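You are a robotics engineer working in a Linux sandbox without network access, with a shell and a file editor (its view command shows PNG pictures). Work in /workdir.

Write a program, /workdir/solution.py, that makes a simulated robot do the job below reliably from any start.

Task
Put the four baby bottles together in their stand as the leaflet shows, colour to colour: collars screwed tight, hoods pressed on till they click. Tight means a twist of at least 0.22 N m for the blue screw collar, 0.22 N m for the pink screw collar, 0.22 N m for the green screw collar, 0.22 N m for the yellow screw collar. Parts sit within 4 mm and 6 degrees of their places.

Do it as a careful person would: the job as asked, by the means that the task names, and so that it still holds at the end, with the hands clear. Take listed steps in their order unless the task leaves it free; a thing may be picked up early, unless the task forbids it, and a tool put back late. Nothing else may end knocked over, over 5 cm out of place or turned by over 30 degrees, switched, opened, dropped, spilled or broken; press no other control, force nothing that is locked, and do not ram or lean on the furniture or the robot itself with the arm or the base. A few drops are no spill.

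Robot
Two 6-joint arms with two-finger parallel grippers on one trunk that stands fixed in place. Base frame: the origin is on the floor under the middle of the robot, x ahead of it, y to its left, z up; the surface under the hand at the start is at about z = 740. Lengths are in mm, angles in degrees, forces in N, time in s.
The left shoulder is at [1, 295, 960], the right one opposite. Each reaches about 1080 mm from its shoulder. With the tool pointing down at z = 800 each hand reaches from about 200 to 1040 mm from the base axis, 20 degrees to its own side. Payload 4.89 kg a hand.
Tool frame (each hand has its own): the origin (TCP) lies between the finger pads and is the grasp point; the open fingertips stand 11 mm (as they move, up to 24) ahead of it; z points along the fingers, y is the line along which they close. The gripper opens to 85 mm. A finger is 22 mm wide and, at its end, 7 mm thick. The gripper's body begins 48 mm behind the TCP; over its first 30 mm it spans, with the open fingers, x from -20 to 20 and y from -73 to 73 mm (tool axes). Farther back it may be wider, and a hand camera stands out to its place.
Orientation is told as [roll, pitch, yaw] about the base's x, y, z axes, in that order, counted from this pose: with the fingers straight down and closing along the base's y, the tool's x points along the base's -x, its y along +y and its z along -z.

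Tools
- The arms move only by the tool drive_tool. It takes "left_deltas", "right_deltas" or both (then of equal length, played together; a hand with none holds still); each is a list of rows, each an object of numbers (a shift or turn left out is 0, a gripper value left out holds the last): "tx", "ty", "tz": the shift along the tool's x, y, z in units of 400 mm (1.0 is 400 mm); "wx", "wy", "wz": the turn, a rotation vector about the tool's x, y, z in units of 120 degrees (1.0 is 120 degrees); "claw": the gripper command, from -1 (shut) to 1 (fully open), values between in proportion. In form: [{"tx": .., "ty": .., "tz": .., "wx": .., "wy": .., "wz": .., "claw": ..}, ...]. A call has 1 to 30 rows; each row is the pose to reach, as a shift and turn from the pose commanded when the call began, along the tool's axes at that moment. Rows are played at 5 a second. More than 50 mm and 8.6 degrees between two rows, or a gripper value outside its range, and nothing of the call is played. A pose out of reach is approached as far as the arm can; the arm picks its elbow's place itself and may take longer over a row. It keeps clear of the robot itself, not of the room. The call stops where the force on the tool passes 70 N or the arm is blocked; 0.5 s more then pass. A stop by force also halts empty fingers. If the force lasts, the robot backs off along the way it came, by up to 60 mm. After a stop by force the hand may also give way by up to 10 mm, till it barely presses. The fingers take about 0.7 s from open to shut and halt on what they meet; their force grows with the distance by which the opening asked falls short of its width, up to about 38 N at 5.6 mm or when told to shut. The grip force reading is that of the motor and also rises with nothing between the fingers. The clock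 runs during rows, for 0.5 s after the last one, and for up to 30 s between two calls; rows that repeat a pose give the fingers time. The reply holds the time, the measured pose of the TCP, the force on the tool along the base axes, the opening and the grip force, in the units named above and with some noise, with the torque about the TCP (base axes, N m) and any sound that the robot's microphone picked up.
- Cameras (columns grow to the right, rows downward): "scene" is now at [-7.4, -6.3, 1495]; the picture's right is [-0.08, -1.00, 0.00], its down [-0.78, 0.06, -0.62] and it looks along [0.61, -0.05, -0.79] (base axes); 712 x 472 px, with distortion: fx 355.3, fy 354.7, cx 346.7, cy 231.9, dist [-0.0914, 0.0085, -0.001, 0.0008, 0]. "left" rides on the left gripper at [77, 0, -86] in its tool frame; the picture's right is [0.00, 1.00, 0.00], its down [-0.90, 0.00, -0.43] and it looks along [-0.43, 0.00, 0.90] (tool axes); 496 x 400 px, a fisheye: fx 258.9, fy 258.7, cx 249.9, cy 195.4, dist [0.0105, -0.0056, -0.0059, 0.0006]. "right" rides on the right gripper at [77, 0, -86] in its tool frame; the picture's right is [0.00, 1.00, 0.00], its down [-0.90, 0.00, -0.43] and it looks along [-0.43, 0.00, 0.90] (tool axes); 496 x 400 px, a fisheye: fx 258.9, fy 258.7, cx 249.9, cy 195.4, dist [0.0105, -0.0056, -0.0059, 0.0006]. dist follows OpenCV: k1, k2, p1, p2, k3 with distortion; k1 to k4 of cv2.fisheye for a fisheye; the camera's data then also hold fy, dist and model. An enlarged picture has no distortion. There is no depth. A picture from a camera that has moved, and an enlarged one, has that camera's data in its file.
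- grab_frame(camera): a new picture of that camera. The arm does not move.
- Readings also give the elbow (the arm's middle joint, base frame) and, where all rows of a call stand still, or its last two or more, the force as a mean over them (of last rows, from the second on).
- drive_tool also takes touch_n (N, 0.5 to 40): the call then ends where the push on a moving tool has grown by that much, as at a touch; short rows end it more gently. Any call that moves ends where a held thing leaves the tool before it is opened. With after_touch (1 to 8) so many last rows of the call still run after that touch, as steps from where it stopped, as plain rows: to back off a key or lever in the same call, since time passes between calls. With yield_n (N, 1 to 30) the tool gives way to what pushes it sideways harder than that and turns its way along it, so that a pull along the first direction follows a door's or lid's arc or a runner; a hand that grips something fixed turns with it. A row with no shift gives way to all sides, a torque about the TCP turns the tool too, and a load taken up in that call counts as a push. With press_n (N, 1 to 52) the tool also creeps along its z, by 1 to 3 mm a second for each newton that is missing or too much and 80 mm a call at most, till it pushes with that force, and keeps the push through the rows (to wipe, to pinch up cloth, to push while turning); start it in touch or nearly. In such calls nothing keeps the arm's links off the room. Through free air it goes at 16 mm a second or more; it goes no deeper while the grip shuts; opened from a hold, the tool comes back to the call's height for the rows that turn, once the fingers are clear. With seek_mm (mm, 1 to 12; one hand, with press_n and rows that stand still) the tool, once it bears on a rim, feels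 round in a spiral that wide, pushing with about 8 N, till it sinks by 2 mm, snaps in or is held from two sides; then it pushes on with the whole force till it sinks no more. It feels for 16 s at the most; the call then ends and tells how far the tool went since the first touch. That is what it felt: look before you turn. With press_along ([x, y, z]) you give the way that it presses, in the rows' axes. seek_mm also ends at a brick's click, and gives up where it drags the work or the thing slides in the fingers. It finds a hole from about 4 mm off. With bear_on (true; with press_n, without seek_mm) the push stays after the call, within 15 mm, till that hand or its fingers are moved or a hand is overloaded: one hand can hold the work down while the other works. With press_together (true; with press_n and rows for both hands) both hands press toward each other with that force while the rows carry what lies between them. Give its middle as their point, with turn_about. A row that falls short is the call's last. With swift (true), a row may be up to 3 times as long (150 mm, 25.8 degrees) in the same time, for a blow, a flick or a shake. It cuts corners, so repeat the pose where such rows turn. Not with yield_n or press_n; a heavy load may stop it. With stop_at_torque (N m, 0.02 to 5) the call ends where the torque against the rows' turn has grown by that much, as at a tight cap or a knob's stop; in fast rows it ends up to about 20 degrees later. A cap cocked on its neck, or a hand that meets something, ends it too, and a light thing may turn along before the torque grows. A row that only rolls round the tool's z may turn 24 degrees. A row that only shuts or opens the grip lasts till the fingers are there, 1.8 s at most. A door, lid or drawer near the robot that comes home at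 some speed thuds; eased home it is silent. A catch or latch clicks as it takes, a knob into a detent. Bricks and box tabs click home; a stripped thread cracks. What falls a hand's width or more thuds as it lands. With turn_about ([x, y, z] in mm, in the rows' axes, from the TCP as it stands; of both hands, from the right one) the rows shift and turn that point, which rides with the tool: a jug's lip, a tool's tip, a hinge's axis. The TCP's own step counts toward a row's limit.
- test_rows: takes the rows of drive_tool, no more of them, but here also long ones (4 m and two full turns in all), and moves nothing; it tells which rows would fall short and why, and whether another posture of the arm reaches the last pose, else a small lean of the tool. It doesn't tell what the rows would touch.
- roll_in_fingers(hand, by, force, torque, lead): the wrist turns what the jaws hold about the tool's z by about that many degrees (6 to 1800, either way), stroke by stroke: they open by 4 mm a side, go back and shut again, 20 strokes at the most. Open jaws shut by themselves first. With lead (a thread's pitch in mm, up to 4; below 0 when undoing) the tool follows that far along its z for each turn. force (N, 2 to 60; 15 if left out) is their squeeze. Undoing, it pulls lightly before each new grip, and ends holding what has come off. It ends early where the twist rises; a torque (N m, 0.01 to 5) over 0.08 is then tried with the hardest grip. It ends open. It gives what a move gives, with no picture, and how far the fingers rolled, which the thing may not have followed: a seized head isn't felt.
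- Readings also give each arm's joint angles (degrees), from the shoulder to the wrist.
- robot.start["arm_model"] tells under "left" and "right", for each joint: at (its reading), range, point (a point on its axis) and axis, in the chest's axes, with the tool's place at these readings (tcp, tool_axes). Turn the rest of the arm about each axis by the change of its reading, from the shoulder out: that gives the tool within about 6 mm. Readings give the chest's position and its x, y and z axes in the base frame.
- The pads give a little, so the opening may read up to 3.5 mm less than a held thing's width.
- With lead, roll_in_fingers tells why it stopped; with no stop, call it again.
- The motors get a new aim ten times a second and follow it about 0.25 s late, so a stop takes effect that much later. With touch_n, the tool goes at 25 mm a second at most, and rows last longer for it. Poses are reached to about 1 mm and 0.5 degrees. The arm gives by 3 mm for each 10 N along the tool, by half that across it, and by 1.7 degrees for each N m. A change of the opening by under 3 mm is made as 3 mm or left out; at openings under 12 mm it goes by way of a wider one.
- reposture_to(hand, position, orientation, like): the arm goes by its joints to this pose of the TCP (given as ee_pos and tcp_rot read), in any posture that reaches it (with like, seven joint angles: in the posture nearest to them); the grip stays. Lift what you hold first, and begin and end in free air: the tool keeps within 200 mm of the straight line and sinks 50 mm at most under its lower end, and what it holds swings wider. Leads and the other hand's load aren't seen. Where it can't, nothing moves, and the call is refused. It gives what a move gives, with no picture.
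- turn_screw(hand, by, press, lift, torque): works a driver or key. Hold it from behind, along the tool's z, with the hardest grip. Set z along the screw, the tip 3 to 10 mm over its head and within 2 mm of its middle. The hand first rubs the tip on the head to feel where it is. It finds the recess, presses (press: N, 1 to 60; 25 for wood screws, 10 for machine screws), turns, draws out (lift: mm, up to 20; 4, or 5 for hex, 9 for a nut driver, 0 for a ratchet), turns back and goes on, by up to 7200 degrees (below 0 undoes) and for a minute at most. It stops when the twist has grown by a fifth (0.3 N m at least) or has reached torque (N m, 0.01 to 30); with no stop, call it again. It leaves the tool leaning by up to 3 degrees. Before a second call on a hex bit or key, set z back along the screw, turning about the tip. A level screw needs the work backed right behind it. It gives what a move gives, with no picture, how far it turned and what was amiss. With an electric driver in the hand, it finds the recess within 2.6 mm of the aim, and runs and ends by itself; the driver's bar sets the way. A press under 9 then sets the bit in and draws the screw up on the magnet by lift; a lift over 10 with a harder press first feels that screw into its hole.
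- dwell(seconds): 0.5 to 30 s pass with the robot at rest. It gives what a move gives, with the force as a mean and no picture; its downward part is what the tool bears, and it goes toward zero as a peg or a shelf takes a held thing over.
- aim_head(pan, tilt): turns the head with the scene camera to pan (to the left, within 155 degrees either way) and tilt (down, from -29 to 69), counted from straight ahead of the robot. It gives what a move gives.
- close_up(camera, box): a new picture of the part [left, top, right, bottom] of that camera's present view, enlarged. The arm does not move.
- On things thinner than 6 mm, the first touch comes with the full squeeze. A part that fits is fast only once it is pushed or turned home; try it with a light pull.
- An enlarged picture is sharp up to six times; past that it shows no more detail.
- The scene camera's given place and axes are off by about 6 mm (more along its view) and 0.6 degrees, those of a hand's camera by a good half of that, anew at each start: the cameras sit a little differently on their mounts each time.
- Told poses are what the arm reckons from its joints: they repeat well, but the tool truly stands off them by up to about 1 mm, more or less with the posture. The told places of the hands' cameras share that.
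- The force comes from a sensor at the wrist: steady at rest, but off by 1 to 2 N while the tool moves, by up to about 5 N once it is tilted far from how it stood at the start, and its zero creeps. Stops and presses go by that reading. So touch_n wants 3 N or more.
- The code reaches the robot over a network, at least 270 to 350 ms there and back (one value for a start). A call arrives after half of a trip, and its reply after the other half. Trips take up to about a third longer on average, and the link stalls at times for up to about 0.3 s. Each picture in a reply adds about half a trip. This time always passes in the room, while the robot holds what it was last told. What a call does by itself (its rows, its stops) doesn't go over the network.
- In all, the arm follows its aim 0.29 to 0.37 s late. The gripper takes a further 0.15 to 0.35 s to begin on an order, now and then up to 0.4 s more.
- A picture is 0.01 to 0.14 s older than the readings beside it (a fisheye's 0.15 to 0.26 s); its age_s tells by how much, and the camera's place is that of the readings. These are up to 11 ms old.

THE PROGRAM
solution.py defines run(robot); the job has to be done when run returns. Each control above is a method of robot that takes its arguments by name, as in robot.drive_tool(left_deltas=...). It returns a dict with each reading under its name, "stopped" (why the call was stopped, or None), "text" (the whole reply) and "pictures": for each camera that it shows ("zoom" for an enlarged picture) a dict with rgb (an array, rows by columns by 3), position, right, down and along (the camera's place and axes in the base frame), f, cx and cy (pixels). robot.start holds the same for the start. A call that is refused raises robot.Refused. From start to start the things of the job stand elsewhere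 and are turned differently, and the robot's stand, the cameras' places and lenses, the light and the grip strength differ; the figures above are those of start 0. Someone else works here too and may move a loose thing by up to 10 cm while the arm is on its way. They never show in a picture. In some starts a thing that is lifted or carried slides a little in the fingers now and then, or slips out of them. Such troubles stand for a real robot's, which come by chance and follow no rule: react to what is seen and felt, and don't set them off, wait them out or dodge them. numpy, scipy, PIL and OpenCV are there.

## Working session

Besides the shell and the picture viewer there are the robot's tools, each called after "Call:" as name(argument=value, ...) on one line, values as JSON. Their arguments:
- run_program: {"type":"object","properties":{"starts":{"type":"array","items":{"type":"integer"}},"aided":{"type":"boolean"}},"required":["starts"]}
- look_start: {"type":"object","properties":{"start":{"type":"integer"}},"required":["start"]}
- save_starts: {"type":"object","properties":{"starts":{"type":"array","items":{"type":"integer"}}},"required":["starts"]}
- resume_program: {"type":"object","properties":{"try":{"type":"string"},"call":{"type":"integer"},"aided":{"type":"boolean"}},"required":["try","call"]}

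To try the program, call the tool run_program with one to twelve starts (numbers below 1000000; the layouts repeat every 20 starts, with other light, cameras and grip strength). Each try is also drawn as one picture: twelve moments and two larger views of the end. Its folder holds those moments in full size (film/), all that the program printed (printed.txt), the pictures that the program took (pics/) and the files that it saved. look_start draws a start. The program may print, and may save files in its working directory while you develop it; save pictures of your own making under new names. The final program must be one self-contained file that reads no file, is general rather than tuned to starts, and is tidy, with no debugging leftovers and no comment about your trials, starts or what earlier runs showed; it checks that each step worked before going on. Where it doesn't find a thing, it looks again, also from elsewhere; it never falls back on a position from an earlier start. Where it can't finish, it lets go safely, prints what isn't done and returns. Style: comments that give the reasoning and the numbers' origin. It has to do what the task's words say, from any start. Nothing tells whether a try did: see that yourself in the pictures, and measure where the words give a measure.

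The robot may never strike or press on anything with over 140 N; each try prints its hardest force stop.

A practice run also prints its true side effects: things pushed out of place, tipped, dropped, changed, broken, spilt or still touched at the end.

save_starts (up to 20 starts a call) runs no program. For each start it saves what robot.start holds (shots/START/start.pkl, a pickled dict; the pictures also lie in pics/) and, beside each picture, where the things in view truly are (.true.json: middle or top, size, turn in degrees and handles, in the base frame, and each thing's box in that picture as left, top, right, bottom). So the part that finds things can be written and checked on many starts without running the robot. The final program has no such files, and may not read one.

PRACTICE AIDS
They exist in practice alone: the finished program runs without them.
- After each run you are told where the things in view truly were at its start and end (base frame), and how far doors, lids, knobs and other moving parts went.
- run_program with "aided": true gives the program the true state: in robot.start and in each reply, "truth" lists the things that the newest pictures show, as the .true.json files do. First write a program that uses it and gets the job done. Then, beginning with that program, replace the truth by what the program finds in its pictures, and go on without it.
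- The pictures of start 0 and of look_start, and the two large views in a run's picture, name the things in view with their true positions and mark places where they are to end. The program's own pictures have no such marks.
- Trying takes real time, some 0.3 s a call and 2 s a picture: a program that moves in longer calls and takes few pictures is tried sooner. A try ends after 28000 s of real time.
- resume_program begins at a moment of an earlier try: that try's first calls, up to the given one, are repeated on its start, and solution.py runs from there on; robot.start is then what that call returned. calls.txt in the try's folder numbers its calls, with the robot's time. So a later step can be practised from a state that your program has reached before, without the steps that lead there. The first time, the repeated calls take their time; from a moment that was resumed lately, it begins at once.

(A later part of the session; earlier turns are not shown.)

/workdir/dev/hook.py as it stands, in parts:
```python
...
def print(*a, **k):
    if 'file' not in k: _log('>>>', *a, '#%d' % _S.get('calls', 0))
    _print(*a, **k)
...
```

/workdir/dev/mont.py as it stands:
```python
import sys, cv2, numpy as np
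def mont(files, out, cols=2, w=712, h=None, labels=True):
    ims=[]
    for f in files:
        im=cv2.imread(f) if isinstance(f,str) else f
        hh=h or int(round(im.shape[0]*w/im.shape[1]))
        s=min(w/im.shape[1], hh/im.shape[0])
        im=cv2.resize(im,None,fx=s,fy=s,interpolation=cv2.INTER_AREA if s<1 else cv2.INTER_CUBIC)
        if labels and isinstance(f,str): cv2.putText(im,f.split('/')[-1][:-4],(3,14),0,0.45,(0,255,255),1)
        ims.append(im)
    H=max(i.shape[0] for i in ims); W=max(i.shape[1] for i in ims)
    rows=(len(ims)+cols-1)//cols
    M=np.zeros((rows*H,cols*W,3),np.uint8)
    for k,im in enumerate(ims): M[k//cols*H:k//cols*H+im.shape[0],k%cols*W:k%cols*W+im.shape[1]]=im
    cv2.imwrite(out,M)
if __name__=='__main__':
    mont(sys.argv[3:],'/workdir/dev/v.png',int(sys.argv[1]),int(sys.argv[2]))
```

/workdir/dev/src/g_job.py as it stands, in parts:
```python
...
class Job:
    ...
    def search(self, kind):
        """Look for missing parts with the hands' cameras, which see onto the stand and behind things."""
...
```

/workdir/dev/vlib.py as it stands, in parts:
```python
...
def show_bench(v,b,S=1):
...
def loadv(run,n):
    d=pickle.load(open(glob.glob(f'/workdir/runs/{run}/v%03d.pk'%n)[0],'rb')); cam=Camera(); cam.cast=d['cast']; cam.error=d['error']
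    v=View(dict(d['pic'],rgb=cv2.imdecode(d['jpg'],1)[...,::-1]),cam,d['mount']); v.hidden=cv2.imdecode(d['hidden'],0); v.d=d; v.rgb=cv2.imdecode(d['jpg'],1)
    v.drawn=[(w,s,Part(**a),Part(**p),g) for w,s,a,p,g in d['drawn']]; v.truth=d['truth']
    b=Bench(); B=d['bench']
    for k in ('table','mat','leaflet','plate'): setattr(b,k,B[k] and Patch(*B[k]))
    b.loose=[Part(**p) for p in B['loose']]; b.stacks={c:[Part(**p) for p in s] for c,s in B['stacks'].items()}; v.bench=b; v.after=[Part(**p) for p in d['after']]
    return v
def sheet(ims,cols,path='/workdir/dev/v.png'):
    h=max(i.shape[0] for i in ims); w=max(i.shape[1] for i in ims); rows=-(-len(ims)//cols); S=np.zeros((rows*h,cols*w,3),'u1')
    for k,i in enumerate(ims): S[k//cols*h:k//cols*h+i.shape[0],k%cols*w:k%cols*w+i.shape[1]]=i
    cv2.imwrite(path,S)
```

Call:
run_program(starts=[120,121,122,123,124,125,136,137], aided=true)

```text
start 120: the program ran to its end; ended at 1593 s after 656 calls; force stops 0; side effects: none; picture: runs/017_start120/film.png
truly, at the start (base frame, mm): bottle stand middle [623.0, 52.0, 763.0], turned 89.0 degrees; blue baby bottle middle [680.0, 322.0, 797.0], turned -69.0 degrees; air vent middle [403.0, 365.0, 756.0], turned 61.0 degrees; teat middle [401.0, 191.0, 765.0], turned 60.0 degrees; pink baby bottle middle [816.0, -262.0, 764.0], turned -86.0 degrees; air vent middle [373.0, 253.0, 754.0], turned 78.0 degrees; teat middle [496.0, -168.0, 765.0], turned -56.0 degrees; green baby bottle middle [603.0, 291.0, 797.0], turned -138.0 degrees; air vent middle [410.0, -212.0, 756.0], turned -15.0 degrees; teat middle [517.0, -90.0, 765.0], turned 121.0 degrees; yellow baby bottle middle [804.0, -368.0, 764.0], turned -86.0 degrees; air vent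 middle [396.0, -70.0, 756.0], turned -123.0 degrees; teat middle [470.0, -298.0, 765.0], turned -88.0 degrees; blue screw collar middle [526.0, 73.0, 757.0], turned 140.0 degrees; blue bottle hood middle [743.0, 412.0, 767.0], turned 88.0 degrees; pink screw collar middle [393.0, 2.0, 757.0], turned 157.0 degrees
truly, at the end (base frame, mm): bottle stand middle [623.0, 52.0, 763.0], turned 89.0 degrees; blue baby bottle middle [620.0, -66.0, 807.0], turned -130.0 degrees; air vent middle [626.0, 169.0, 857.0], turned 28.0 degrees; teat middle [626.0, 169.0, 879.0], turned 55.0 degrees; pink baby bottle middle [622.0, 12.0, 807.0], turned -101.0 degrees; air vent middle [624.0, 90.0, 857.0], turned 112.0 degrees; teat middle [621.0, 12.0, 879.0], turned -49.0 degrees; green baby bottle middle [624.0, 90.0, 807.0], turned 162.0 degrees; air vent middle [620.0, -66.0, 857.0], turned -15.0 degrees; teat middle [625.0, 90.0, 879.0], turned 130.0 degrees; yellow baby bottle middle [626.0, 169.0, 807.0], turned -73.0 degrees; air vent middle [621.0, 12.0, 857.0], turned -130.0 degrees; teat middle [620.0, -66.0, 879.0], turned -18.0 degrees; blue screw collar middle [620.0, -66.0, 857.0], turned 123.0 degrees; blue bottle hood middle [620.0, -66.0, 882.0], turned 11.0 degrees; pink screw collar middle [622.0, 12.0, 857.0], turned 137.0 degrees
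60 s: the bottles
398 s: injected: the held thing left the tool
418 s: the vents
549 s: the teats
618 s: injected: the held thing left the tool
693 s: injected: the held thing left the tool
812 s: the collars
The blue collar is tight at 0.33 N m.
The pink collar is tight at 0.33 N m.
The green collar is tight at 0.39 N m.
The yellow collar is tight at 0.33 N m.
1390 s: the hoods
All four bottles are assembled.

start 121: the program ran to its end; ended at 1901 s after 815 calls; force stops 0; side effects: none; picture: runs/017_start121/film.png
truly, at the start (base frame, mm): bottle stand middle [540.0, 10.0, 763.0], turned -90.0 degrees; blue baby bottle middle [687.0, 364.0, 797.0], turned 70.0 degrees; air vent middle [337.0, 332.0, 756.0], turned -16.0 degrees; teat middle [404.0, 326.0, 765.0], turned 30.0 degrees; pink baby bottle middle [654.0, -157.0, 797.0], turned -157.0 degrees; air vent middle [338.0, -73.0, 756.0], turned -38.0 degrees; teat middle [407.0, -1.0, 765.0], turned -170.0 degrees; green baby bottle middle [662.0, 57.0, 797.0], turned -112.0 degrees; air vent middle [455.0, 8.0, 756.0], turned -90.0 degrees; teat middle [341.0, 110.0, 765.0], turned -109.0 degrees; yellow baby bottle middle [635.0, -270.0, 797.0], turned 31.0 degrees; air vent middle [427.0, -154.0, 756.0], turned -22.0 degrees; teat middle [319.0, -6.0, 762.0], turned 43.0 degrees; blue screw collar middle [390.0, -404.0, 757.0], turned 44.0 degrees; blue bottle hood middle [556.0, 429.0, 769.0], turned 95.0 degrees; pink screw collar middle [417.0, 417.0, 757.0], turned -100.0 degrees
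truly, at the end (base frame, mm): bottle stand middle [540.0, 10.0, 763.0], turned -90.0 degrees; blue baby bottle middle [540.0, 126.0, 807.0], turned 55.0 degrees; air vent middle [540.0, 49.0, 857.0], turned -144.0 degrees; teat middle [540.0, 126.0, 879.0], turned 13.0 degrees; pink baby bottle middle [540.0, 49.0, 807.0], turned -109.0 degrees; air vent middle [540.0, -107.0, 857.0], turned -54.0 degrees; teat middle [540.0, 49.0, 879.0], turned -174.0 degrees; green baby bottle middle [540.0, -30.0, 807.0], turned -143.0 degrees; air vent middle [540.0, 126.0, 857.0], turned -92.0 degrees; teat middle [540.0, -30.0, 879.0], turned -108.0 degrees; yellow baby bottle middle [541.0, -107.0, 807.0], turned 46.0 degrees; air vent middle [540.0, -30.0, 857.0], turned -6.0 degrees; teat middle [540.0, -107.0, 879.0], turned -18.0 degrees; blue screw collar middle [540.0, 126.0, 857.0], turned 162.0 degrees; blue bottle hood middle [540.0, 126.0, 882.0], turned 2.0 degrees; pink screw collar middle [540.0, 49.0, 857.0], turned 167.0 degrees
64 s: the bottles
186 s: injected: the held thing left the tool
299 s: the vents
434 s: injected: the held thing left the tool
The vent lies on the stand; taking it off.
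525 s: injected: the held thing left the tool
585 s: the teats
687 s: injected: the held thing left the tool
809 s: the collars
970 s: injected: the held thing left the tool
The blue collar is tight at 0.48 N m.
The pink collar is tight at 0.39 N m.
The green collar is tight at 0.41 N m.
The yellow collar is tight at 0.47 N m.
1467 s: the hoods
1514 s: injected: the held thing left the tool
1582 s: injected: the held thing left the tool
1596 s: the pink hood has left the fingers
1701 s: no hood is in view
1724 s: the pink hood is not where it was
1766 s: the pink hood is not where it was
1805 s: the pink hood is not where it was
1867 s: no hood is in view
1889 s: the pink hood is not where it was
Stopping: the pink hood is not where it was
Not done: pink hood not in place; pink hood not clicked

start 122: the program ran to its end; ended at 1579 s after 685 calls; force stops 0; side effects: none; picture: runs/017_start122/film.png
truly, at the start (base frame, mm): bottle stand middle [540.0, 10.0, 763.0], turned -90.0 degrees; blue baby bottle middle [644.0, 280.0, 797.0], turned -61.0 degrees; air vent middle [363.0, 325.0, 756.0], turned -166.0 degrees; teat middle [356.0, 73.0, 765.0], turned -35.0 degrees; pink baby bottle middle [654.0, -270.0, 797.0], turned 21.0 degrees; air vent middle [322.0, 131.0, 753.0], turned 11.0 degrees; teat middle [381.0, 166.0, 765.0], turned -4.0 degrees; green baby bottle middle [561.0, 225.0, 797.0], turned -153.0 degrees; air vent middle [500.0, -405.0, 754.0], turned 37.0 degrees; teat middle [321.0, -109.0, 763.0], turned -105.0 degrees; yellow baby bottle middle [664.0, -372.0, 797.0], turned 94.0 degrees; air vent middle [432.0, -410.0, 753.0], turned 177.0 degrees; teat middle [449.0, 56.0, 765.0], turned 30.0 degrees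; blue screw collar middle [433.0, -176.0, 757.0], turned -54.0 degrees; blue bottle hood middle [705.0, 412.0, 767.0], turned -17.0 degrees; pink screw collar middle [531.0, 381.0, 757.0], turned -167.0 degrees
truly, at the end (base frame, mm): bottle stand middle [539.0, 11.0, 763.0], turned -90.0 degrees; blue baby bottle middle [540.0, 128.0, 807.0], turned -76.0 degrees; air vent middle [539.0, -28.0, 857.0], turned 162.0 degrees; teat middle [540.0, 50.0, 879.0], turned -36.0 degrees; pink baby bottle middle [539.0, 50.0, 807.0], turned 82.0 degrees; air vent middle [539.0, 50.0, 857.0], turned -127.0 degrees; teat middle [539.0, -28.0, 879.0], turned -23.0 degrees; green baby bottle middle [539.0, -28.0, 807.0], turned 147.0 degrees; air vent middle [540.0, 128.0, 857.0], turned -2.0 degrees; teat middle [540.0, 128.0, 879.0], turned -64.0 degrees; yellow baby bottle middle [539.0, -105.0, 807.0], turned 119.0 degrees; air vent middle [539.0, -105.0, 857.0], turned 85.0 degrees; teat middle [540.0, -105.0, 879.0], turned 2.0 degrees; blue screw collar middle [540.0, 128.0, 857.0], turned -44.0 degrees; blue bottle hood middle [540.0, 128.0, 882.0], turned -110.0 degrees; pink screw collar middle [539.0, 50.0, 857.0], turned 128.0 degrees
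63 s: the bottles
230 s: the vents
265 s: injected: the held thing left the tool
The vent lies on the stand; taking it off.
375 s: injected: the held thing left the tool
552 s: the teats
581 s: injected: the held thing left the tool
644 s: injected: the held thing left the tool
756 s: the collars
The blue collar is tight at 0.36 N m.
The pink collar is tight at 0.33 N m.
The green collar is tight at 0.48 N m.
The yellow collar is tight at 0.41 N m.
1346 s: the hoods
1518 s: injected: the held thing left the tool
All four bottles are assembled.

start 123: the program ran to its end; ended at 848 s after 382 calls; force stops 0; side effects: none; picture: runs/017_start123/film.png
truly, at the start (base frame, mm): bottle stand middle [540.0, 10.0, 763.0], turned -90.0 degrees; blue baby bottle middle [767.0, 359.0, 764.0], turned 86.0 degrees; air vent middle [367.0, 25.0, 756.0], turned 81.0 degrees; teat middle [365.0, -47.0, 765.0], turned -1.0 degrees; pink baby bottle middle [658.0, -170.0, 797.0], turned -179.0 degrees; air vent middle [340.0, 289.0, 756.0], turned -13.0 degrees; teat middle [331.0, -232.0, 765.0], turned 14.0 degrees; green baby bottle middle [635.0, 489.0, 764.0], turned -177.0 degrees; air vent middle [531.0, -229.0, 756.0], turned -178.0 degrees; teat middle [321.0, -177.0, 763.0], turned 1.0 degrees; yellow baby bottle middle [605.0, -300.0, 797.0], turned -70.0 degrees; air vent middle [502.0, -389.0, 756.0], turned 121.0 degrees; teat middle [455.0, -82.0, 765.0], turned -70.0 degrees; blue screw collar middle [527.0, -319.0, 757.0], turned 135.0 degrees; blue bottle hood middle [657.0, 60.0, 770.0], turned -3.0 degrees; pink screw collar middle [409.0, 152.0, 757.0], turned 112.0 degrees
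truly, at the end (base frame, mm): bottle stand middle [539.0, 10.0, 763.0], turned -90.0 degrees; blue baby bottle middle [539.0, 126.0, 807.0], turned 132.0 degrees; air vent middle [502.0, 21.0, 766.0], turned -99.0 degrees; teat middle [365.0, -47.0, 765.0], turned -1.0 degrees; pink baby bottle middle [539.0, 48.0, 807.0], turned -134.0 degrees; air vent middle [538.0, 126.0, 857.0], turned -26.0 degrees; teat middle [331.0, -232.0, 765.0], turned 14.0 degrees; green baby bottle middle [540.0, -28.0, 807.0], turned 140.0 degrees; air vent middle [540.0, -28.0, 857.0], turned -148.0 degrees; teat middle [321.0, -177.0, 763.0], turned 1.0 degrees; yellow baby bottle middle [540.0, -108.0, 807.0], turned -26.0 degrees; air vent middle [539.0, 48.0, 857.0], turned 103.0 degrees; teat middle [455.0, -82.0, 765.0], turned -70.0 degrees; blue screw collar middle [527.0, -319.0, 757.0], turned 135.0 degrees; blue bottle hood middle [657.0, 60.0, 770.0], turned -3.0 degrees; pink screw collar middle [409.0, 152.0, 757.0], turned 112.0 degrees
64 s: the bottles
256 s: injected: the held thing left the tool
378 s: the vents
412 s: injected: the held thing left the tool
431 s: the vent is not where it was
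583 s: injected: the held thing left the tool
626 s: the vent is not where it was
678 s: the vent is not where it was
745 s: the vent is not where it was
765 s: the vent is not where it was
827 s: the right hand cannot look at [881. -24. 749.]
834 s: the right hand cannot look at [881. -24. 749.]
841 s: the right hand cannot look at [881. -24. 749.]
Stopping: the right hand cannot look at [881. -24. 749.]
Not done: yellow vent not in place; blue teat not in place; pink teat not in place; green teat not in place; yellow teat not in place; blue collar not in place; pink collar not in place; green collar not in place; yellow collar not in place; blue hood not in place; pink hood not in place; green hood not in place; yellow hood not in place; blue collar not tight; pink collar not tight; green collar not tight; yellow collar not tight; blue hood not clicked; pink hood not clicked; green hood not clicked; yellow hood not clicked

start 124: the program ran to its end; ended at 2297 s after 912 calls; force stops 0; side effects: none; picture: runs/017_start124/film.png
truly, at the start (base frame, mm): bottle stand middle [540.0, 10.0, 763.0], turned -90.0 degrees; blue baby bottle middle [765.0, 269.0, 764.0], turned 93.0 degrees; air vent middle [321.0, 273.0, 753.0], turned 3.0 degrees; teat middle [464.0, 289.0, 765.0], turned -37.0 degrees; pink baby bottle middle [762.0, -376.0, 790.0], turned -89.0 degrees; air vent middle [342.0, -21.0, 756.0], turned 148.0 degrees; teat middle [491.0, 224.0, 765.0], turned 87.0 degrees; green baby bottle middle [773.0, 358.0, 764.0], turned 96.0 degrees; air vent middle [339.0, -326.0, 756.0], turned 155.0 degrees; teat middle [434.0, 46.0, 765.0], turned 138.0 degrees; yellow baby bottle middle [753.0, -261.0, 764.0], turned 87.0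 degrees; air vent middle [351.0, -88.0, 756.0], turned -6.0 degrees; teat middle [359.0, 70.0, 765.0], turned 33.0 degrees; blue screw collar middle [364.0, -170.0, 757.0], turned 134.0 degrees; blue bottle hood middle [550.0, 250.0, 770.0], turned -90.0 degrees; pink screw collar middle [328.0, 401.0, 756.0], turned 150.0 degrees
truly, at the end (base frame, mm): bottle stand middle [538.0, 9.0, 763.0], turned -90.0 degrees; blue baby bottle middle [539.0, 126.0, 807.0], turned 96.0 degrees; air vent middle [539.0, -31.0, 857.0], turned -43.0 degrees; teat middle [538.0, 126.0, 879.0], turned -29.0 degrees; pink baby bottle middle [539.0, 48.0, 807.0], turned -32.0 degrees; air vent middle [539.0, 126.0, 857.0], turned 175.0 degrees; teat middle [539.0, -31.0, 879.0], turned 55.0 degrees; green baby bottle middle [539.0, -31.0, 807.0], turned 33.0 degrees; air vent middle [539.0, 48.0, 857.0], turned -162.0 degrees; teat middle [538.0, -108.0, 879.0], turned 109.0 degrees; yellow baby bottle middle [538.0, -108.0, 807.0], turned -25.0 degrees; air vent middle [538.0, -108.0, 857.0], turned -22.0 degrees; teat middle [539.0, 48.0, 879.0], turned 27.0 degrees; blue screw collar middle [539.0, 126.0, 857.0], turned 147.0 degrees; blue bottle hood middle [539.0, 126.0, 882.0], turned -105.0 degrees; pink screw collar middle [539.0, 48.0, 857.0], turned 167.0 degrees
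62 s: the bottles
165 s: injected: the held thing left the tool
240 s: the yellow bottle is not where it was
323 s: the yellow bottle is not where it was
505 s: injected: the held thing left the tool
568 s: the yellow bottle is not where it was
674 s: the yellow bottle is not where it was
763 s: no bottle is in view
822 s: the yellow bottle is not where it was
The yellow bottle has slid in the fingers; setting it down to take it anew.
1048 s: the vents
1220 s: the teats
1373 s: the collars
1478 s: injected: the held thing left the tool
The blue collar is tight at 0.32 N m.
The pink collar is tight at 0.34 N m.
The green collar is tight at 0.47 N m.
The yellow collar is tight at 0.34 N m.
2042 s: the hoods
2223 s: injected: the held thing left the tool
All four bottles are assembled.

start 125: the program ran to its end; ended at 2014 s after 834 calls; force stops 0; side effects: none; picture: runs/017_start125/film.png
truly, at the start (base frame, mm): bottle stand middle [632.0, 24.0, 763.0], turned 85.0 degrees; blue baby bottle middle [689.0, 325.0, 797.0], turned -71.0 degrees; air vent middle [495.0, 428.0, 753.0], turned 114.0 degrees; teat middle [433.0, 434.0, 762.0], turned -116.0 degrees; pink baby bottle middle [650.0, -282.0, 797.0], turned -13.0 degrees; air vent middle [409.0, 100.0, 756.0], turned 147.0 degrees; teat middle [504.0, 53.0, 765.0], turned 156.0 degrees; green baby bottle middle [635.0, 250.0, 797.0], turned -90.0 degrees; air vent middle [476.0, -391.0, 756.0], turned -164.0 degrees; teat middle [476.0, 268.0, 765.0], turned 76.0 degrees; yellow baby bottle middle [598.0, -392.0, 797.0], turned -170.0 degrees; air vent middle [395.0, -399.0, 756.0], turned 11.0 degrees; teat middle [471.0, 179.0, 765.0], turned 48.0 degrees; blue screw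 collar middle [414.0, -187.0, 757.0], turned -172.0 degrees; blue bottle hood middle [560.0, 279.0, 770.0], turned -132.0 degrees; pink screw collar middle [358.0, 199.0, 757.0], turned 89.0 degrees
truly, at the end (base frame, mm): bottle stand middle [631.0, 23.0, 763.0], turned 85.0 degrees; blue baby bottle middle [622.0, -93.0, 807.0], turned -131.0 degrees; air vent middle [641.0, 139.0, 857.0], turned 37.0 degrees; teat middle [641.0, 139.0, 879.0], turned -138.0 degrees; pink baby bottle middle [628.0, -16.0, 807.0], turned 32.0 degrees; air vent middle [634.0, 61.0, 857.0], turned -168.0 degrees; teat middle [634.0, 61.0, 879.0], turned 155.0 degrees; green baby bottle middle [634.0, 62.0, 807.0], turned -103.0 degrees; air vent middle [628.0, -16.0, 857.0], turned 128.0 degrees; teat middle [628.0, -16.0, 879.0], turned 45.0 degrees; yellow baby bottle middle [641.0, 139.0, 807.0], turned 176.0 degrees; air vent middle [622.0, -93.0, 857.0], turned 39.0 degrees; teat middle [621.0, -93.0, 879.0], turned 31.0 degrees; blue screw collar middle [622.0, -93.0, 857.0], turned 102.0 degrees; blue bottle hood middle [622.0, -93.0, 882.0], turned 169.0 degrees; pink screw collar middle [628.0, -16.0, 857.0], turned 52.0 degrees
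65 s: the bottles
184 s: injected: the held thing left the tool
245 s: injected: the held thing left the tool
400 s: the vents
432 s: injected: the held thing left the tool
508 s: injected: the held thing left the tool
728 s: the teats
770 s: injected: the held thing left the tool
1041 s: the collars
1075 s: injected: the held thing left the tool
1146 s: injected: the held thing left the tool
The blue collar is tight at 0.39 N m.
The pink collar is tight at 0.54 N m.
The green collar is tight at 0.37 N m.
The yellow collar is tight at 0.43 N m.
1743 s: the hoods
1777 s: injected: the held thing left the tool
All four bottles are assembled.

start 136: the program ran to its end; ended at 1627 s after 714 calls; force stops 0; side effects: none; picture: runs/017_start136/film.png
truly, at the start (base frame, mm): bottle stand middle [540.0, 10.0, 763.0], turned -90.0 degrees; blue baby bottle middle [639.0, 418.0, 797.0], turned 7.0 degrees; air vent middle [398.0, 192.0, 756.0], turned -40.0 degrees; teat middle [359.0, 91.0, 765.0], turned -54.0 degrees; pink baby bottle middle [664.0, -153.0, 797.0], turned -160.0 degrees; air vent middle [342.0, 267.0, 756.0], turned 119.0 degrees; teat middle [435.0, 277.0, 765.0], turned -112.0 degrees; green baby bottle middle [645.0, -4.0, 797.0], turned -112.0 degrees; air vent middle [324.0, -331.0, 754.0], turned -74.0 degrees; teat middle [375.0, -42.0, 765.0], turned 64.0 degrees; yellow baby bottle middle [780.0, -254.0, 790.0], turned -37.0 degrees; air vent middle [372.0, -204.0, 756.0], turned 129.0 degrees; teat middle [444.0, -137.0, 765.0], turned -9.0 degrees; blue screw collar middle [395.0, -370.0, 757.0], turned 1.0 degrees; blue bottle hood middle [724.0, 394.0, 763.0], turned -18.0 degrees; pink screw collar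 middle [384.0, 380.0, 757.0], turned 3.0 degrees
truly, at the end (base frame, mm): bottle stand middle [539.0, 10.0, 763.0], turned -90.0 degrees; blue baby bottle middle [539.0, 127.0, 807.0], turned 1.0 degrees; air vent middle [539.0, 126.0, 857.0], turned -41.0 degrees; teat middle [539.0, 49.0, 879.0], turned -56.0 degrees; pink baby bottle middle [539.0, 49.0, 807.0], turned -127.0 degrees; air vent middle [539.0, 49.0, 857.0], turned 83.0 degrees; teat middle [538.0, -28.0, 879.0], turned -132.0 degrees; green baby bottle middle [539.0, -29.0, 807.0], turned -86.0 degrees; air vent middle [539.0, -28.0, 857.0], turned -42.0 degrees; teat middle [537.0, -107.0, 879.0], turned 49.0 degrees; yellow baby bottle middle [538.0, -107.0, 807.0], turned -21.0 degrees; air vent middle [537.0, -107.0, 857.0], turned 130.0 degrees; teat middle [539.0, 126.0, 879.0], turned -14.0 degrees; blue screw collar middle [539.0, 127.0, 857.0], turned -9.0 degrees; blue bottle hood middle [539.0, 127.0, 882.0], turned -63.0 degrees; pink screw collar middle [539.0, 49.0, 857.0], turned -77.0 degrees
61 s: the bottles
99 s: injected: the held thing left the tool
273 s: the vents
344 s: injected: the held thing left the tool
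461 s: the teats
475 s: the teat is not where it was
510 s: injected: the held thing left the tool
579 s: injected: the held thing left the tool
683 s: the collars
785 s: injected: the held thing left the tool
860 s: injected: the held thing left the tool
The blue collar is tight at 0.60 N m.
The pink collar is tight at 0.40 N m.
The green collar is tight at 0.35 N m.
The yellow collar is tight at 0.38 N m.
1366 s: the hoods
1451 s: injected: the held thing left the tool
1589 s: injected: the held thing left the tool
All four bottles are assembled.

start 137: the program ran to its end; ended at 932 s after 382 calls; force stops 0; side effects: none; picture: runs/017_start137/film.png
truly, at the start (base frame, mm): bottle stand middle [540.0, -40.0, 763.0], turned -90.0 degrees; blue baby bottle middle [708.0, 431.0, 764.0], turned 158.0 degrees; air vent middle [521.0, 266.0, 756.0], turned 133.0 degrees; teat middle [460.0, 85.0, 765.0], turned 55.0 degrees; pink baby bottle middle [584.0, -245.0, 797.0], turned -124.0 degrees; air vent middle [392.0, 277.0, 756.0], turned 71.0 degrees; teat middle [374.0, 113.0, 765.0], turned -62.0 degrees; green baby bottle middle [572.0, 182.0, 797.0], turned 40.0 degrees; air vent middle [355.0, -257.0, 756.0], turned -46.0 degrees; teat middle [318.0, -2.0, 762.0], turned -41.0 degrees; yellow baby bottle middle [596.0, -360.0, 797.0], turned 147.0 degrees; air vent middle [464.0, -331.0, 756.0], turned 52.0 degrees; teat middle [393.0, -79.0, 765.0], turned 72.0 degrees; blue screw collar middle [321.0, -98.0, 756.0], turned -12.0 degrees; blue bottle hood middle [641.0, 7.0, 770.0], turned -5.0 degrees; pink screw collar middle [460.0, 158.0, 757.0], turned -94.0 degrees
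truly, at the end (base frame, mm): bottle stand middle [540.0, -40.0, 763.0], turned -90.0 degrees; blue baby bottle middle [479.0, 84.0, 772.0], turned 0.0 degrees; air vent middle [521.0, 266.0, 756.0], turned 133.0 degrees; teat middle [445.0, 81.0, 765.0], turned 65.0 degrees; pink baby bottle middle [540.0, -1.0, 807.0], turned -94.0 degrees; air vent middle [392.0, 277.0, 756.0], turned 71.0 degrees; teat middle [380.0, -365.0, 765.0], turned -77.0 degrees; green baby bottle middle [540.0, -78.0, 807.0], turned -4.0 degrees; air vent middle [355.0, -257.0, 756.0], turned -46.0 degrees; teat middle [318.0, -2.0, 762.0], turned -41.0 degrees; yellow baby bottle middle [539.0, -157.0, 807.0], turned 177.0 degrees; air vent middle [464.0, -331.0, 756.0], turned 52.0 degrees; teat middle [393.0, -79.0, 765.0], turned 72.0 degrees; blue screw collar middle [321.0, -98.0, 756.0], turned -12.0 degrees; blue bottle hood middle [641.0, 7.0, 770.0], turned -5.0 degrees; pink screw collar middle [410.0, -185.0, 757.0], turned 103.0 degrees
62 s: the bottles
116 s: injected: the held thing left the tool
434 s: injected: the held thing left the tool
520 s: injected: the held thing left the tool
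631 s: the fingers met something on the way to the teat
704 s: injected: the held thing left the tool
767 s: there is no way to take the blue bottle
796 s: there is no way to take the blue bottle
826 s: there is no way to take the blue bottle
856 s: there is no way to take the blue bottle
886 s: there is no way to take the blue bottle
913 s: there is no way to take the blue bottle
Stopping: there is no way to take the blue bottle
Not done: blue bottle not in place; blue vent not in place; pink vent not in place; green vent not in place; yellow vent not in place; blue teat not in place; pink teat not in place; green teat not in place; yellow teat not in place; blue collar not in place; pink collar not in place; green collar not in place; yellow collar not in place; blue hood not in place; pink hood not in place; green hood not in place; yellow hood not in place; blue collar not tight; pink collar not tight; green collar not tight; yellow collar not tight; blue hood not clicked; pink hood not clicked; green hood not clicked; yellow hood not clicked
```

```bash
cd /workdir; sed -n '/^15[5-9][0-9] /,/^17[0-3][0-9] /p' runs/017_start121/log.txt | awk '$1>1560' | cut -c1-150 | head -70
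```

```text
1564 feel right short -0.4 off [ 0.1  0.1 -0.4] F [-0.1, 0.1, -0.1] 
1567 grip right gap 45.6 f 14 F [-0.6, 0.3, 0.3] 
1574    m 179 check_held pink hood [557.7  68.7 941.4] t0.2 d [ 0.1 -0.5  1.3] s0.75 
1574    m 179 check_held pink hood [557.6  68.6 941.6] t0.3 d [ 0.1 -0.6  1.5] s0.76 
1574    m 179 check_top pink collar [540.5  49.  857.4] t3.0 d [0.4 0.1 0.4] s0.43 ERR [0.5 1.  0.4] tt0
1577 >>> INJECT drop pink hood [541.  49. 899.] t0.3 #649
1582 grip right gap 43.6 f 8 F [-0.3, -0.1, 3.7] 
1582 >>> 1582 s: injected: the held thing left the tool #652
1584   ! 654 drive_tool stopped in row 3 (right hand): the held thing left the tool; the commanded  []
1590 update v181 n=3 {'pink hood*': 1} 
1590 update v182 n=3 {'pink hood*': 1} 
1596 >>> 1596 s: the pink hood has left the fingers #660
1603 update v185 n=3 {'pink hood*': 1} 
1603 update v186 n=3 {'pink hood*': 1} 
1603 route none 
1603 route yellow hood [683.6 -74.8 770. ] t0.0 right slant 0 cost 40 -> yellow seat #666 
1611 update v187 n=2 {} 
1611    m 188 tried yellow hood [681.5 -75.4 770.1] t1.6 d [-1.4 -0.2  0.1] s0.57 
1611    m 188 tried yellow hood [681.6 -75.4 770. ] t1.6 d [ 0.7  0.1 -0. ] s0.57 
1611    m 188 tried yellow hood [680.3 -75.4 771.4] t111.5 d [ 2.1 -0.1  0.6] s0.47 
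1611    m 188 tried yellow hood [679.6 -75.7 770.7] t91.7 d [-0.3 -1.1 -0.4] s0.40 
1611    m 188 tried yellow hood [678.8 -74.1 771.8] t100.4 d [-1.1  2.9  0.7] s0.42 
1611    m 188 tried yellow hood [679.6 -75.8 772.8] t84.9 d [-1.1 -1.5  1.7] s0.39 
1611    m 188 tried yellow hood [679.7 -75.3 771. ] t91.3 d [-1.   0.4 -0.1] s0.39 
1611    m 188 gauge yellow hood [682.2 -75.4 770.1] t0.5 d [ 0.6 -0.   0.1] s0.44 
1611 route yellow hood [682.2 -75.4 770.1] t0.5 right slant 0 cost 41 -> yellow seat #669 
1618    m 189 tried yellow hood [681.2 -75.3 770.6] t0.1 d [-1.   0.1  0.5] s0.61 
1618    m 189 gauge yellow hood [681.3 -75.3 770.2] t0.1 d [0.1 0.  0.2] s0.62 
1624 feel right short -0.5 off [-0.5 -0.1 -0.5] F [0.3, -0.3, -0.5] 
1627 grip right gap 45.2 f 13 F [0.2, -0.6, -0.1] 
1630    m 190 check_held yellow hood [567.6 -99.4 935.1] t1.8 d [0.5 0.1 0.3] s0.58 
1630    m 190 check_held yellow hood [ 567.4 -100.1  935.5] t3.6 d [ 0.3 -0.6  0.7] s0.61 
1630    m 190 check_top yellow collar [ 541.3 -107.1  857.1] t2.4 d [ 1.1 -0.   0.1] s0.51 
1635 feel right short 0.5 off [ 0.6 -0.   0.5] F [0.6, 0.2, -0.2] 
1640    m 191 inspect yellow hood [ 541.2 -107.7  883.2] t0.4 d [-0.2 -0.6  0.2] s0.66 
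1640    m 191 inspect yellow collar [ 542.1 -107.7  857.2] t2.5 d [ 0.8 -0.6  0.1] s0.29 
1643    m 192 check_top yellow hood [ 541.4 -107.3  883.3] t0.2 d [0.2 0.4 0.3] s0.59 
1647 grip right gap 0.0 f 32 F [-0.1, 0.2, -0.3] 
1647   ! 689 drive_tool stopped in row 7 (right hand): the force on the tool changed by as much as  []
1650 feel right short 1.7 off [ 0.2 -0.2  1.7] F [0.7, 0.3, 1.4] 
1650   ! 690 drive_tool  ['heard: snap']
1653 route none 
1653 route green hood [657.8 181.7 770. ] t0.0 left slant 0 cost 41 -> green seat #691 
1660 update v193 n=1 {} 
1660    m 194 tried green hood [658.5 183.2 769.5] t2.0 d [ 1.2  0.2 -0.5] s0.76 
1660    m 194 gauge green hood [658.1 183.2 770.1] t1.0 d [-0.4  0.1  0.1] s0.72 
1660 route green hood [658.1 183.2 770.1] t1.0 left slant 0 cost 42 -> green seat #695 
1664    m 195 tried green hood [657.8 182.4 770.6] t0.4 d [-0.3 -0.8  0.5] s0.80 
1664    m 195 gauge green hood [658.  182.4 770.3] t0.3 d [ 0.2 -0.   0.3] s0.78 
1670 feel left short -0.3 off [-0.5 -0.1 -0.3] F [-0.4, 0.4, -0.1] 
1674 grip left gap 44.9 f 13 F [0.0, 0.5, 0.6] 
1678    m 196 check_held green hood [560.  -50.7 944.4] t0.8 d [-0.7 -0.6  1.4] s0.72 
1678    m 196 check_held green hood [559.8 -50.4 944.7] t0.7 d [-1.  -0.4  1.7] s0.71 
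1678    m 196 check_top green collar [539.8 -30.1 857.3] t0.9 d [-0.7 -0.3  0.3] s0.56 
1683 feel left short 0.5 off [-0.1 -0.5  0.5] F [0.3, 1.2, 2.5] 
1688    m 197 inspect green hood [539.8 -30.7 883.5] t1.4 d [ 0.1 -0.6  0.5] s0.61 
1688    m 197 inspect green collar [540.1 -30.3 857.5] t0.5 d [ 0.3 -0.2  0.2] s0.32 
1691    m 198 check_top green hood [539.7 -30.6 883.1] t0.5 d [-0.1  0.1  0.1] s0.65 
1695 grip left gap 0.0 f 33 F [0.1, 0.1, -0.1] 
1697 feel left short 1.5 off [ 0.3 -0.3  1.5] F [-0.9, 0.4, 4.2] 
1697   ! 716 drive_tool  ['heard: snap']
1701 >>> 1701 s: no hood is in view #717
```

```bash
cd /workdir && cat dev/sv.py; awk '$1>1700' runs/017_start121/log.txt | cut -c1-130 | head -40
```

```text
"""sv.py RUN N[:k|r|b] ...  draws the last measure (or k-th; r raw; b bench; a all)"""
exec(open('/workdir/dev/vlib.py').read())
ims=[]
for a in sys.argv[2:]:
    n,_,k=a.partition(':'); v=loadv(sys.argv[1],int(n)); im=v.rgb.copy()
    if k=='b' or (not k and not v.drawn): v.bench.loose=v.after; im=show_bench(v,v.bench)
    elif k!='r':
        D=v.drawn if k=='a' else [v.drawn[int(k) if k else -1]]
        im=draw(v,[d[3] for d in D],im); cv2.putText(im,' '.join('%s %.2f'%(d[0],d[1]) for d in D[-2:]),(5,35),0,.5,(255,255,255),1)
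    cv2.putText(im,n,(5,15),0,.5,(255,255,255),1); ims.append(im)
sheet(ims,min(len(ims),3 if ims[0].shape[1]<600 else 2))
1701 >>> 1701 s: no hood is in view #717
1707 update v200 n=1 {'pink hood*': 1} 
1707 update v201 n=1 {'pink hood*': 1} 
1707 route none 
1707 route pink hood [639.4  62.3 771.2] t90.0 right slant -75 cost 156 -> pink pink hood [379.9 -12.7 781. ] t30.0 #722 (5.7s)
1724 update v202 n=1 {} 
1724 >>> 1724 s: the pink hood is not where it was #725
1736 update v204 n=0 {} 
1736 update v205 n=0 {} 
1743 update v206 n=0 {} 
1747    m 208 spot pink hood [521.8  72.9 778. ] t98.7 d [ 1.4 -2.5  2. ] s0.22 
1747    m 209 spot pink hood [522.   78.3 765.2] t89.4 d [ 6.1 -0.9  1.2] s0.26 
1747    m 210 spot pink hood [522.4  74.6 775.2] t45.8 d [ 2.  -2.4 -0.8] s0.24 
1747    m 211 spot pink hood [523.   74.8 776.6] t38.2 d [ 2.5 -0.5  0.6] s0.28 
1747    m 212 spot pink hood [523.  79. 765.] t93.2 d [-4.  -8.7  1. ] s0.25 
1747 update v207 n=0 {} 
1756 update v213 n=1 {} 
1756 route none 
1756 route pink hood [495.5  88.5 770. ] t0.0 right slant -15 cost 143 -> pink seat #743 
1766 update v214 n=1 {} 
1766    m 215 tried pink hood [489.2  85.7 768.5] t15.6 d [-6.3 -2.8 -1.5] s0.14 
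1766 >>> 1766 s: the pink hood is not where it was #748
1778 update v218 n=0 {} 
1778 update v219 n=0 {} 
1785 update v220 n=0 {} 
1789    m 222 spot pink hood [522.1  78.3 763.8] t90.3 d [ 4.4  0.1 -0.2] s0.28 
1789    m 223 spot pink hood [522.1  77.3 765.2] t95.8 d [ 2.9 -7.4  1.2] s0.23 
1789    m 224 spot pink hood [524.3  78.2 768.2] t91.7 d [-1.4 -8.2  4.2] s0.24 
1789    m 225 spot pink hood [525.9  80.5 760.1] t89.9 d [ 5.  -7.5 -3.9] s0.23 
1789    m 226 spot pink hood [532.7  56.  827.8] t58.4 d [ 4.1 -5.3  3.8] s0.51 
1789 update v221 n=0 {} 
1798 update v227 n=0 {} 
1801 update v228 n=1 {} 
1801 route none 
1801 route pink hood [651.9  89.  770. ] t0.0 left slant 0 cost 74 -> pink seat #767 
1805 update v229 n=0 {} 
1805 >>> 1805 s: the pink hood is not where it was #769
1814 update v231 n=0 {} 
1814 update v232 n=0 {} 
1821 update v233 n=0 {} 
```

```bash
cd /workdir && export OMP_NUM_THREADS=1; python3 dev/sv.py 017_start121 187:b 202:b 206:b 207:b 213:b 229:b
```

```text
(no output)
```

View /workdir/dev/v.png

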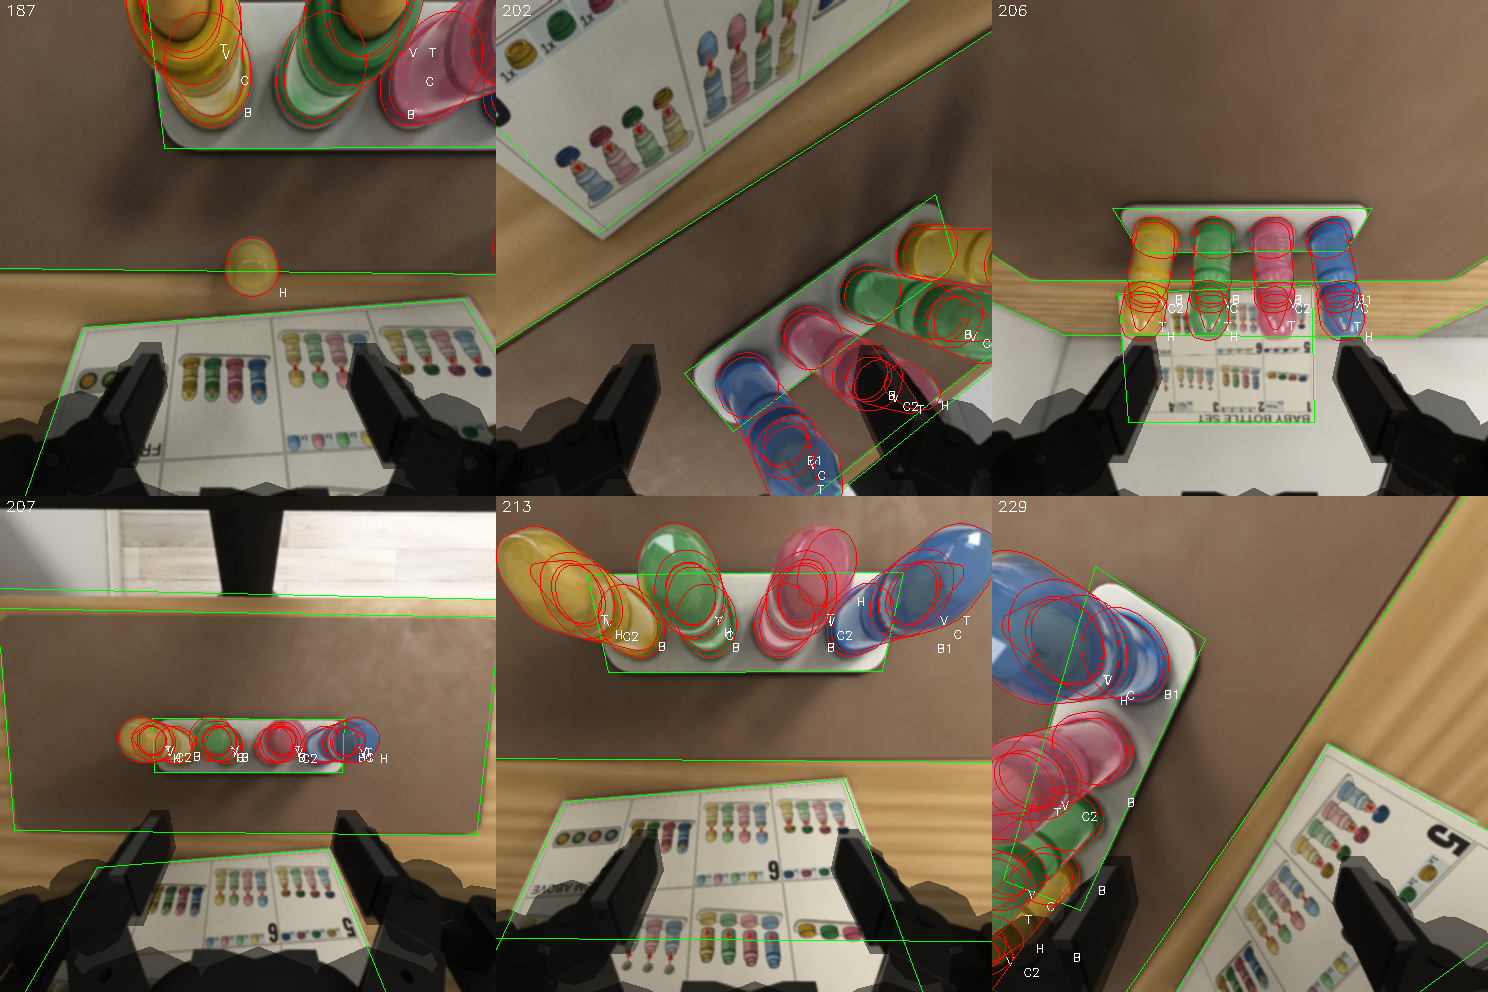

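```bash
cd /workdir && export OMP_NUM_THREADS=1; awk '$1>575' runs/017_start123/log.txt | cut -c1-140 | awk '!/ m /||!seen[$3]++' | head -52
```

```text
578 >>> INJECT drop vent [462.3 -71.1 886.8] t0.1 #253
578   ! 254 drive_tool  ['heard: thud']
583 grip left gap 0.0 f 22 F [-0.1, 0.5, -0.5] 
583 >>> 583 s: injected: the held thing left the tool #256
591 update v98 n=12 {} 
591 update v99 n=12 {} 
598 update v100 n=12 {} 
602 update v101 n=12 {} 
606 update v102 n=12 {} 
609 update v103 n=12 {} 
613 update v104 n=12 {} 
617 update v105 n=12 {} 
620 update v106 n=13 {'vent': 1} 
620 route none 
620 route none 
626 update v107 n=13 {'vent': 1} 
626 >>> 626 s: the vent is not where it was #278
636 update v109 n=13 {'vent': 1} 
636 update v110 n=13 {'vent': 1} 
636 route none 
636 route none 
645 update v111 n=13 {'vent': 1} 
645    m 112 tried green hood [642.5 182.8 769.3] t1.6 d [ 0.9  0.3 -0.7] s0.76 
651    m 113 tried green hood [642.1 182.7 770.3] t0.1 d [-0.  -0.2  0.3] s0.82 
657 feel left short 0.3 off [0.3 0.3 0.3] F [0.3, 0.1, -0.2] 
661 grip left gap 45.2 f 10 F [0.4, 0.0, 0.1] 
666    m 114 check_held green hood [411.4 285.4 813.8] t0.2 d [-0.4 -0.3  1.2] s0.78 
672 feel left short -0.6 off [-0.2 -0.6 -0.6] F [0.1, -0.1, 0.4] 
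675 route none 
675 route none 
678 update v115 n=13 {'vent': 1} 
678    m 116 tried vent [743.7 218.2 750.2] t20.3 d [ 1.6 -6.   1.2] s0.21 
678 >>> 678 s: the vent is not where it was #304
690 update v119 n=12 {} 
690 update v120 n=12 {} 
699 update v121 n=12 {} 
704 update v122 n=12 {} 
708 update v123 n=12 {} 
711 update v124 n=12 {} 
715 update v125 n=12 {} 
720 update v126 n=12 {} 
723 update v127 n=12 {} 
727 update v128 n=12 {} 
735 update v129 n=12 {} 
738 update v130 n=13 {'teat': 3, 'teat*': 1, 'vent': 1} 
738 route none 
738 route none 
745 update v131 n=13 {'teat': 3, 'teat*': 1, 'vent': 1} 
745 >>> 745 s: the vent is not where it was #333
756 update v133 n=13 {'vent': 1} 
756 update v134 n=13 {'vent': 1} 
756 route none 
```

```bash
cd /workdir && awk '$1>100' runs/017_start137/log.txt | cut -c1-150 | grep -E "route|>>>|!" | head -50
```

```text
111 >>> INJECT drop blue bottle [550.3  69.8 846.8] t0.9 #41
116 >>> 116 s: injected: the held thing left the tool #44
137 route none 
137 route yellow bottle [ 598. -361.  797.] t0.0 right slant 0 cost 35 -> yellow seat #53 (2.2s)
147 route yellow bottle [ 596.1 -359.9  796.6] t0.0 right slant 0 cost 35 -> yellow seat #56 
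178 route none 
178 route pink bottle [ 583.3 -245.5  797. ] t0.0 right slant 0 cost 38 -> pink seat #71 
184 route pink bottle [ 584.2 -244.7  796.6] t0.0 right slant 0 cost 38 -> pink seat #74 
215 route none 
215 route green bottle [570.7 183.5 797. ] t0.0 left slant 0 cost 41 -> green seat #89 
225 route green bottle [571.5 182.1 796.8] t0.3 left slant 0 cost 41 -> green seat #93 
256 route none 
256 route none 
294 route none 
294 route none 
330 route none 
330 route none 
367 route none 
367 route none 
403 route none 
403 route none 
428 >>> INJECT drop pink collar [441.3 175.8 797.6] t0.5 #183
434 >>> 434 s: injected: the held thing left the tool #186
441 route none 
441 route none 
488 route none 
488 route none 
516 >>> INJECT drop teat [374.2 111.5 875.4] t0.2 #222
516   ! 223 drive_tool  ['heard: thud']
520 >>> 520 s: injected: the held thing left the tool #225
527 route none 
527 route none 
568 route none (1.8s)
568 route none 
615 route none 
615 route none 
628   ! 272 drive_tool stopped in row 5 (left hand): the force on the tool changed by as much as w []
631 >>> 631 s: the fingers met something on the way to the teat #272
639 route none 
639 route none 
676 route none 
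676 route none 
699 >>> INJECT drop teat [501.3 174.8 806.3] t0.3 #305
704 >>> 704 s: injected: the held thing left the tool #308
711 route none (1.9s)
711 route none (1.9s)
756 route none (1.6s)
756 route none (1.5s)
767 route none 
767 >>> 767 s: there is no way to take the blue bottle #334
```

```bash
cd /workdir && export OMP_NUM_THREADS=1; cat > /tmp/v.py <<'EOF'
exec(open('/workdir/dev/vlib.py').read())
import re
ims=[]
for r,n in (('017_start123',100),('017_start123',101),('017_start123',106),('017_start123',107)):
    v=loadv(r,n); v.bench.loose=v.after; ims.append(show_bench(v,v.bench))
L=[l for l in open('/workdir/runs/017_start137/log.txt') if 'update' in l]
N=[int(re.search(r'v(\d+)',l)[1]) for l in L]
c=[n for n in N[::-1] if loadv('017_start137',n).d['name']!='scene'][:2]
for n in c:
    v=loadv('017_start137',n); v.bench.loose=v.after; ims.append(show_bench(v,v.bench)); print(n,[(str(p),p.centre,p.axis) for p in v.after if p.kind=='bottle'])
sheet(ims,3)
EOF
python3 /tmp/v.py; grep -E "tried blue bottle|gauge blue bottle" runs/017_start137/log.txt | tail -3 | cut -c1-150
```

```text
123 [('blue bottle', array([479.63,  82.71, 771.2 ]), array([0., 1., 0.]))]
118 [('blue bottle', array([479.75,  82.63, 771.2 ]), array([0., 1., 0.]))]
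913    m 124 tried blue bottle [475.9  58.4 796.2] t5.8 d [-2.3  2.9 -0.8] s0.18 ERR [ -3.1 -25.6  24.2] tt91
913    m 124 tried blue bottle [509.4  62.7 769.8] t92.8 d [ 1.   2.4 -1.4] s0.10 ERR [ 30.4 -21.3  -2.2] tt91
913    m 124 gauge blue bottle [478.8  82.8 771.2] t89.4 d [ 0.  -0.1  0. ] s0.65 ERR [-0.2 -1.2 -0.8] tt91
```

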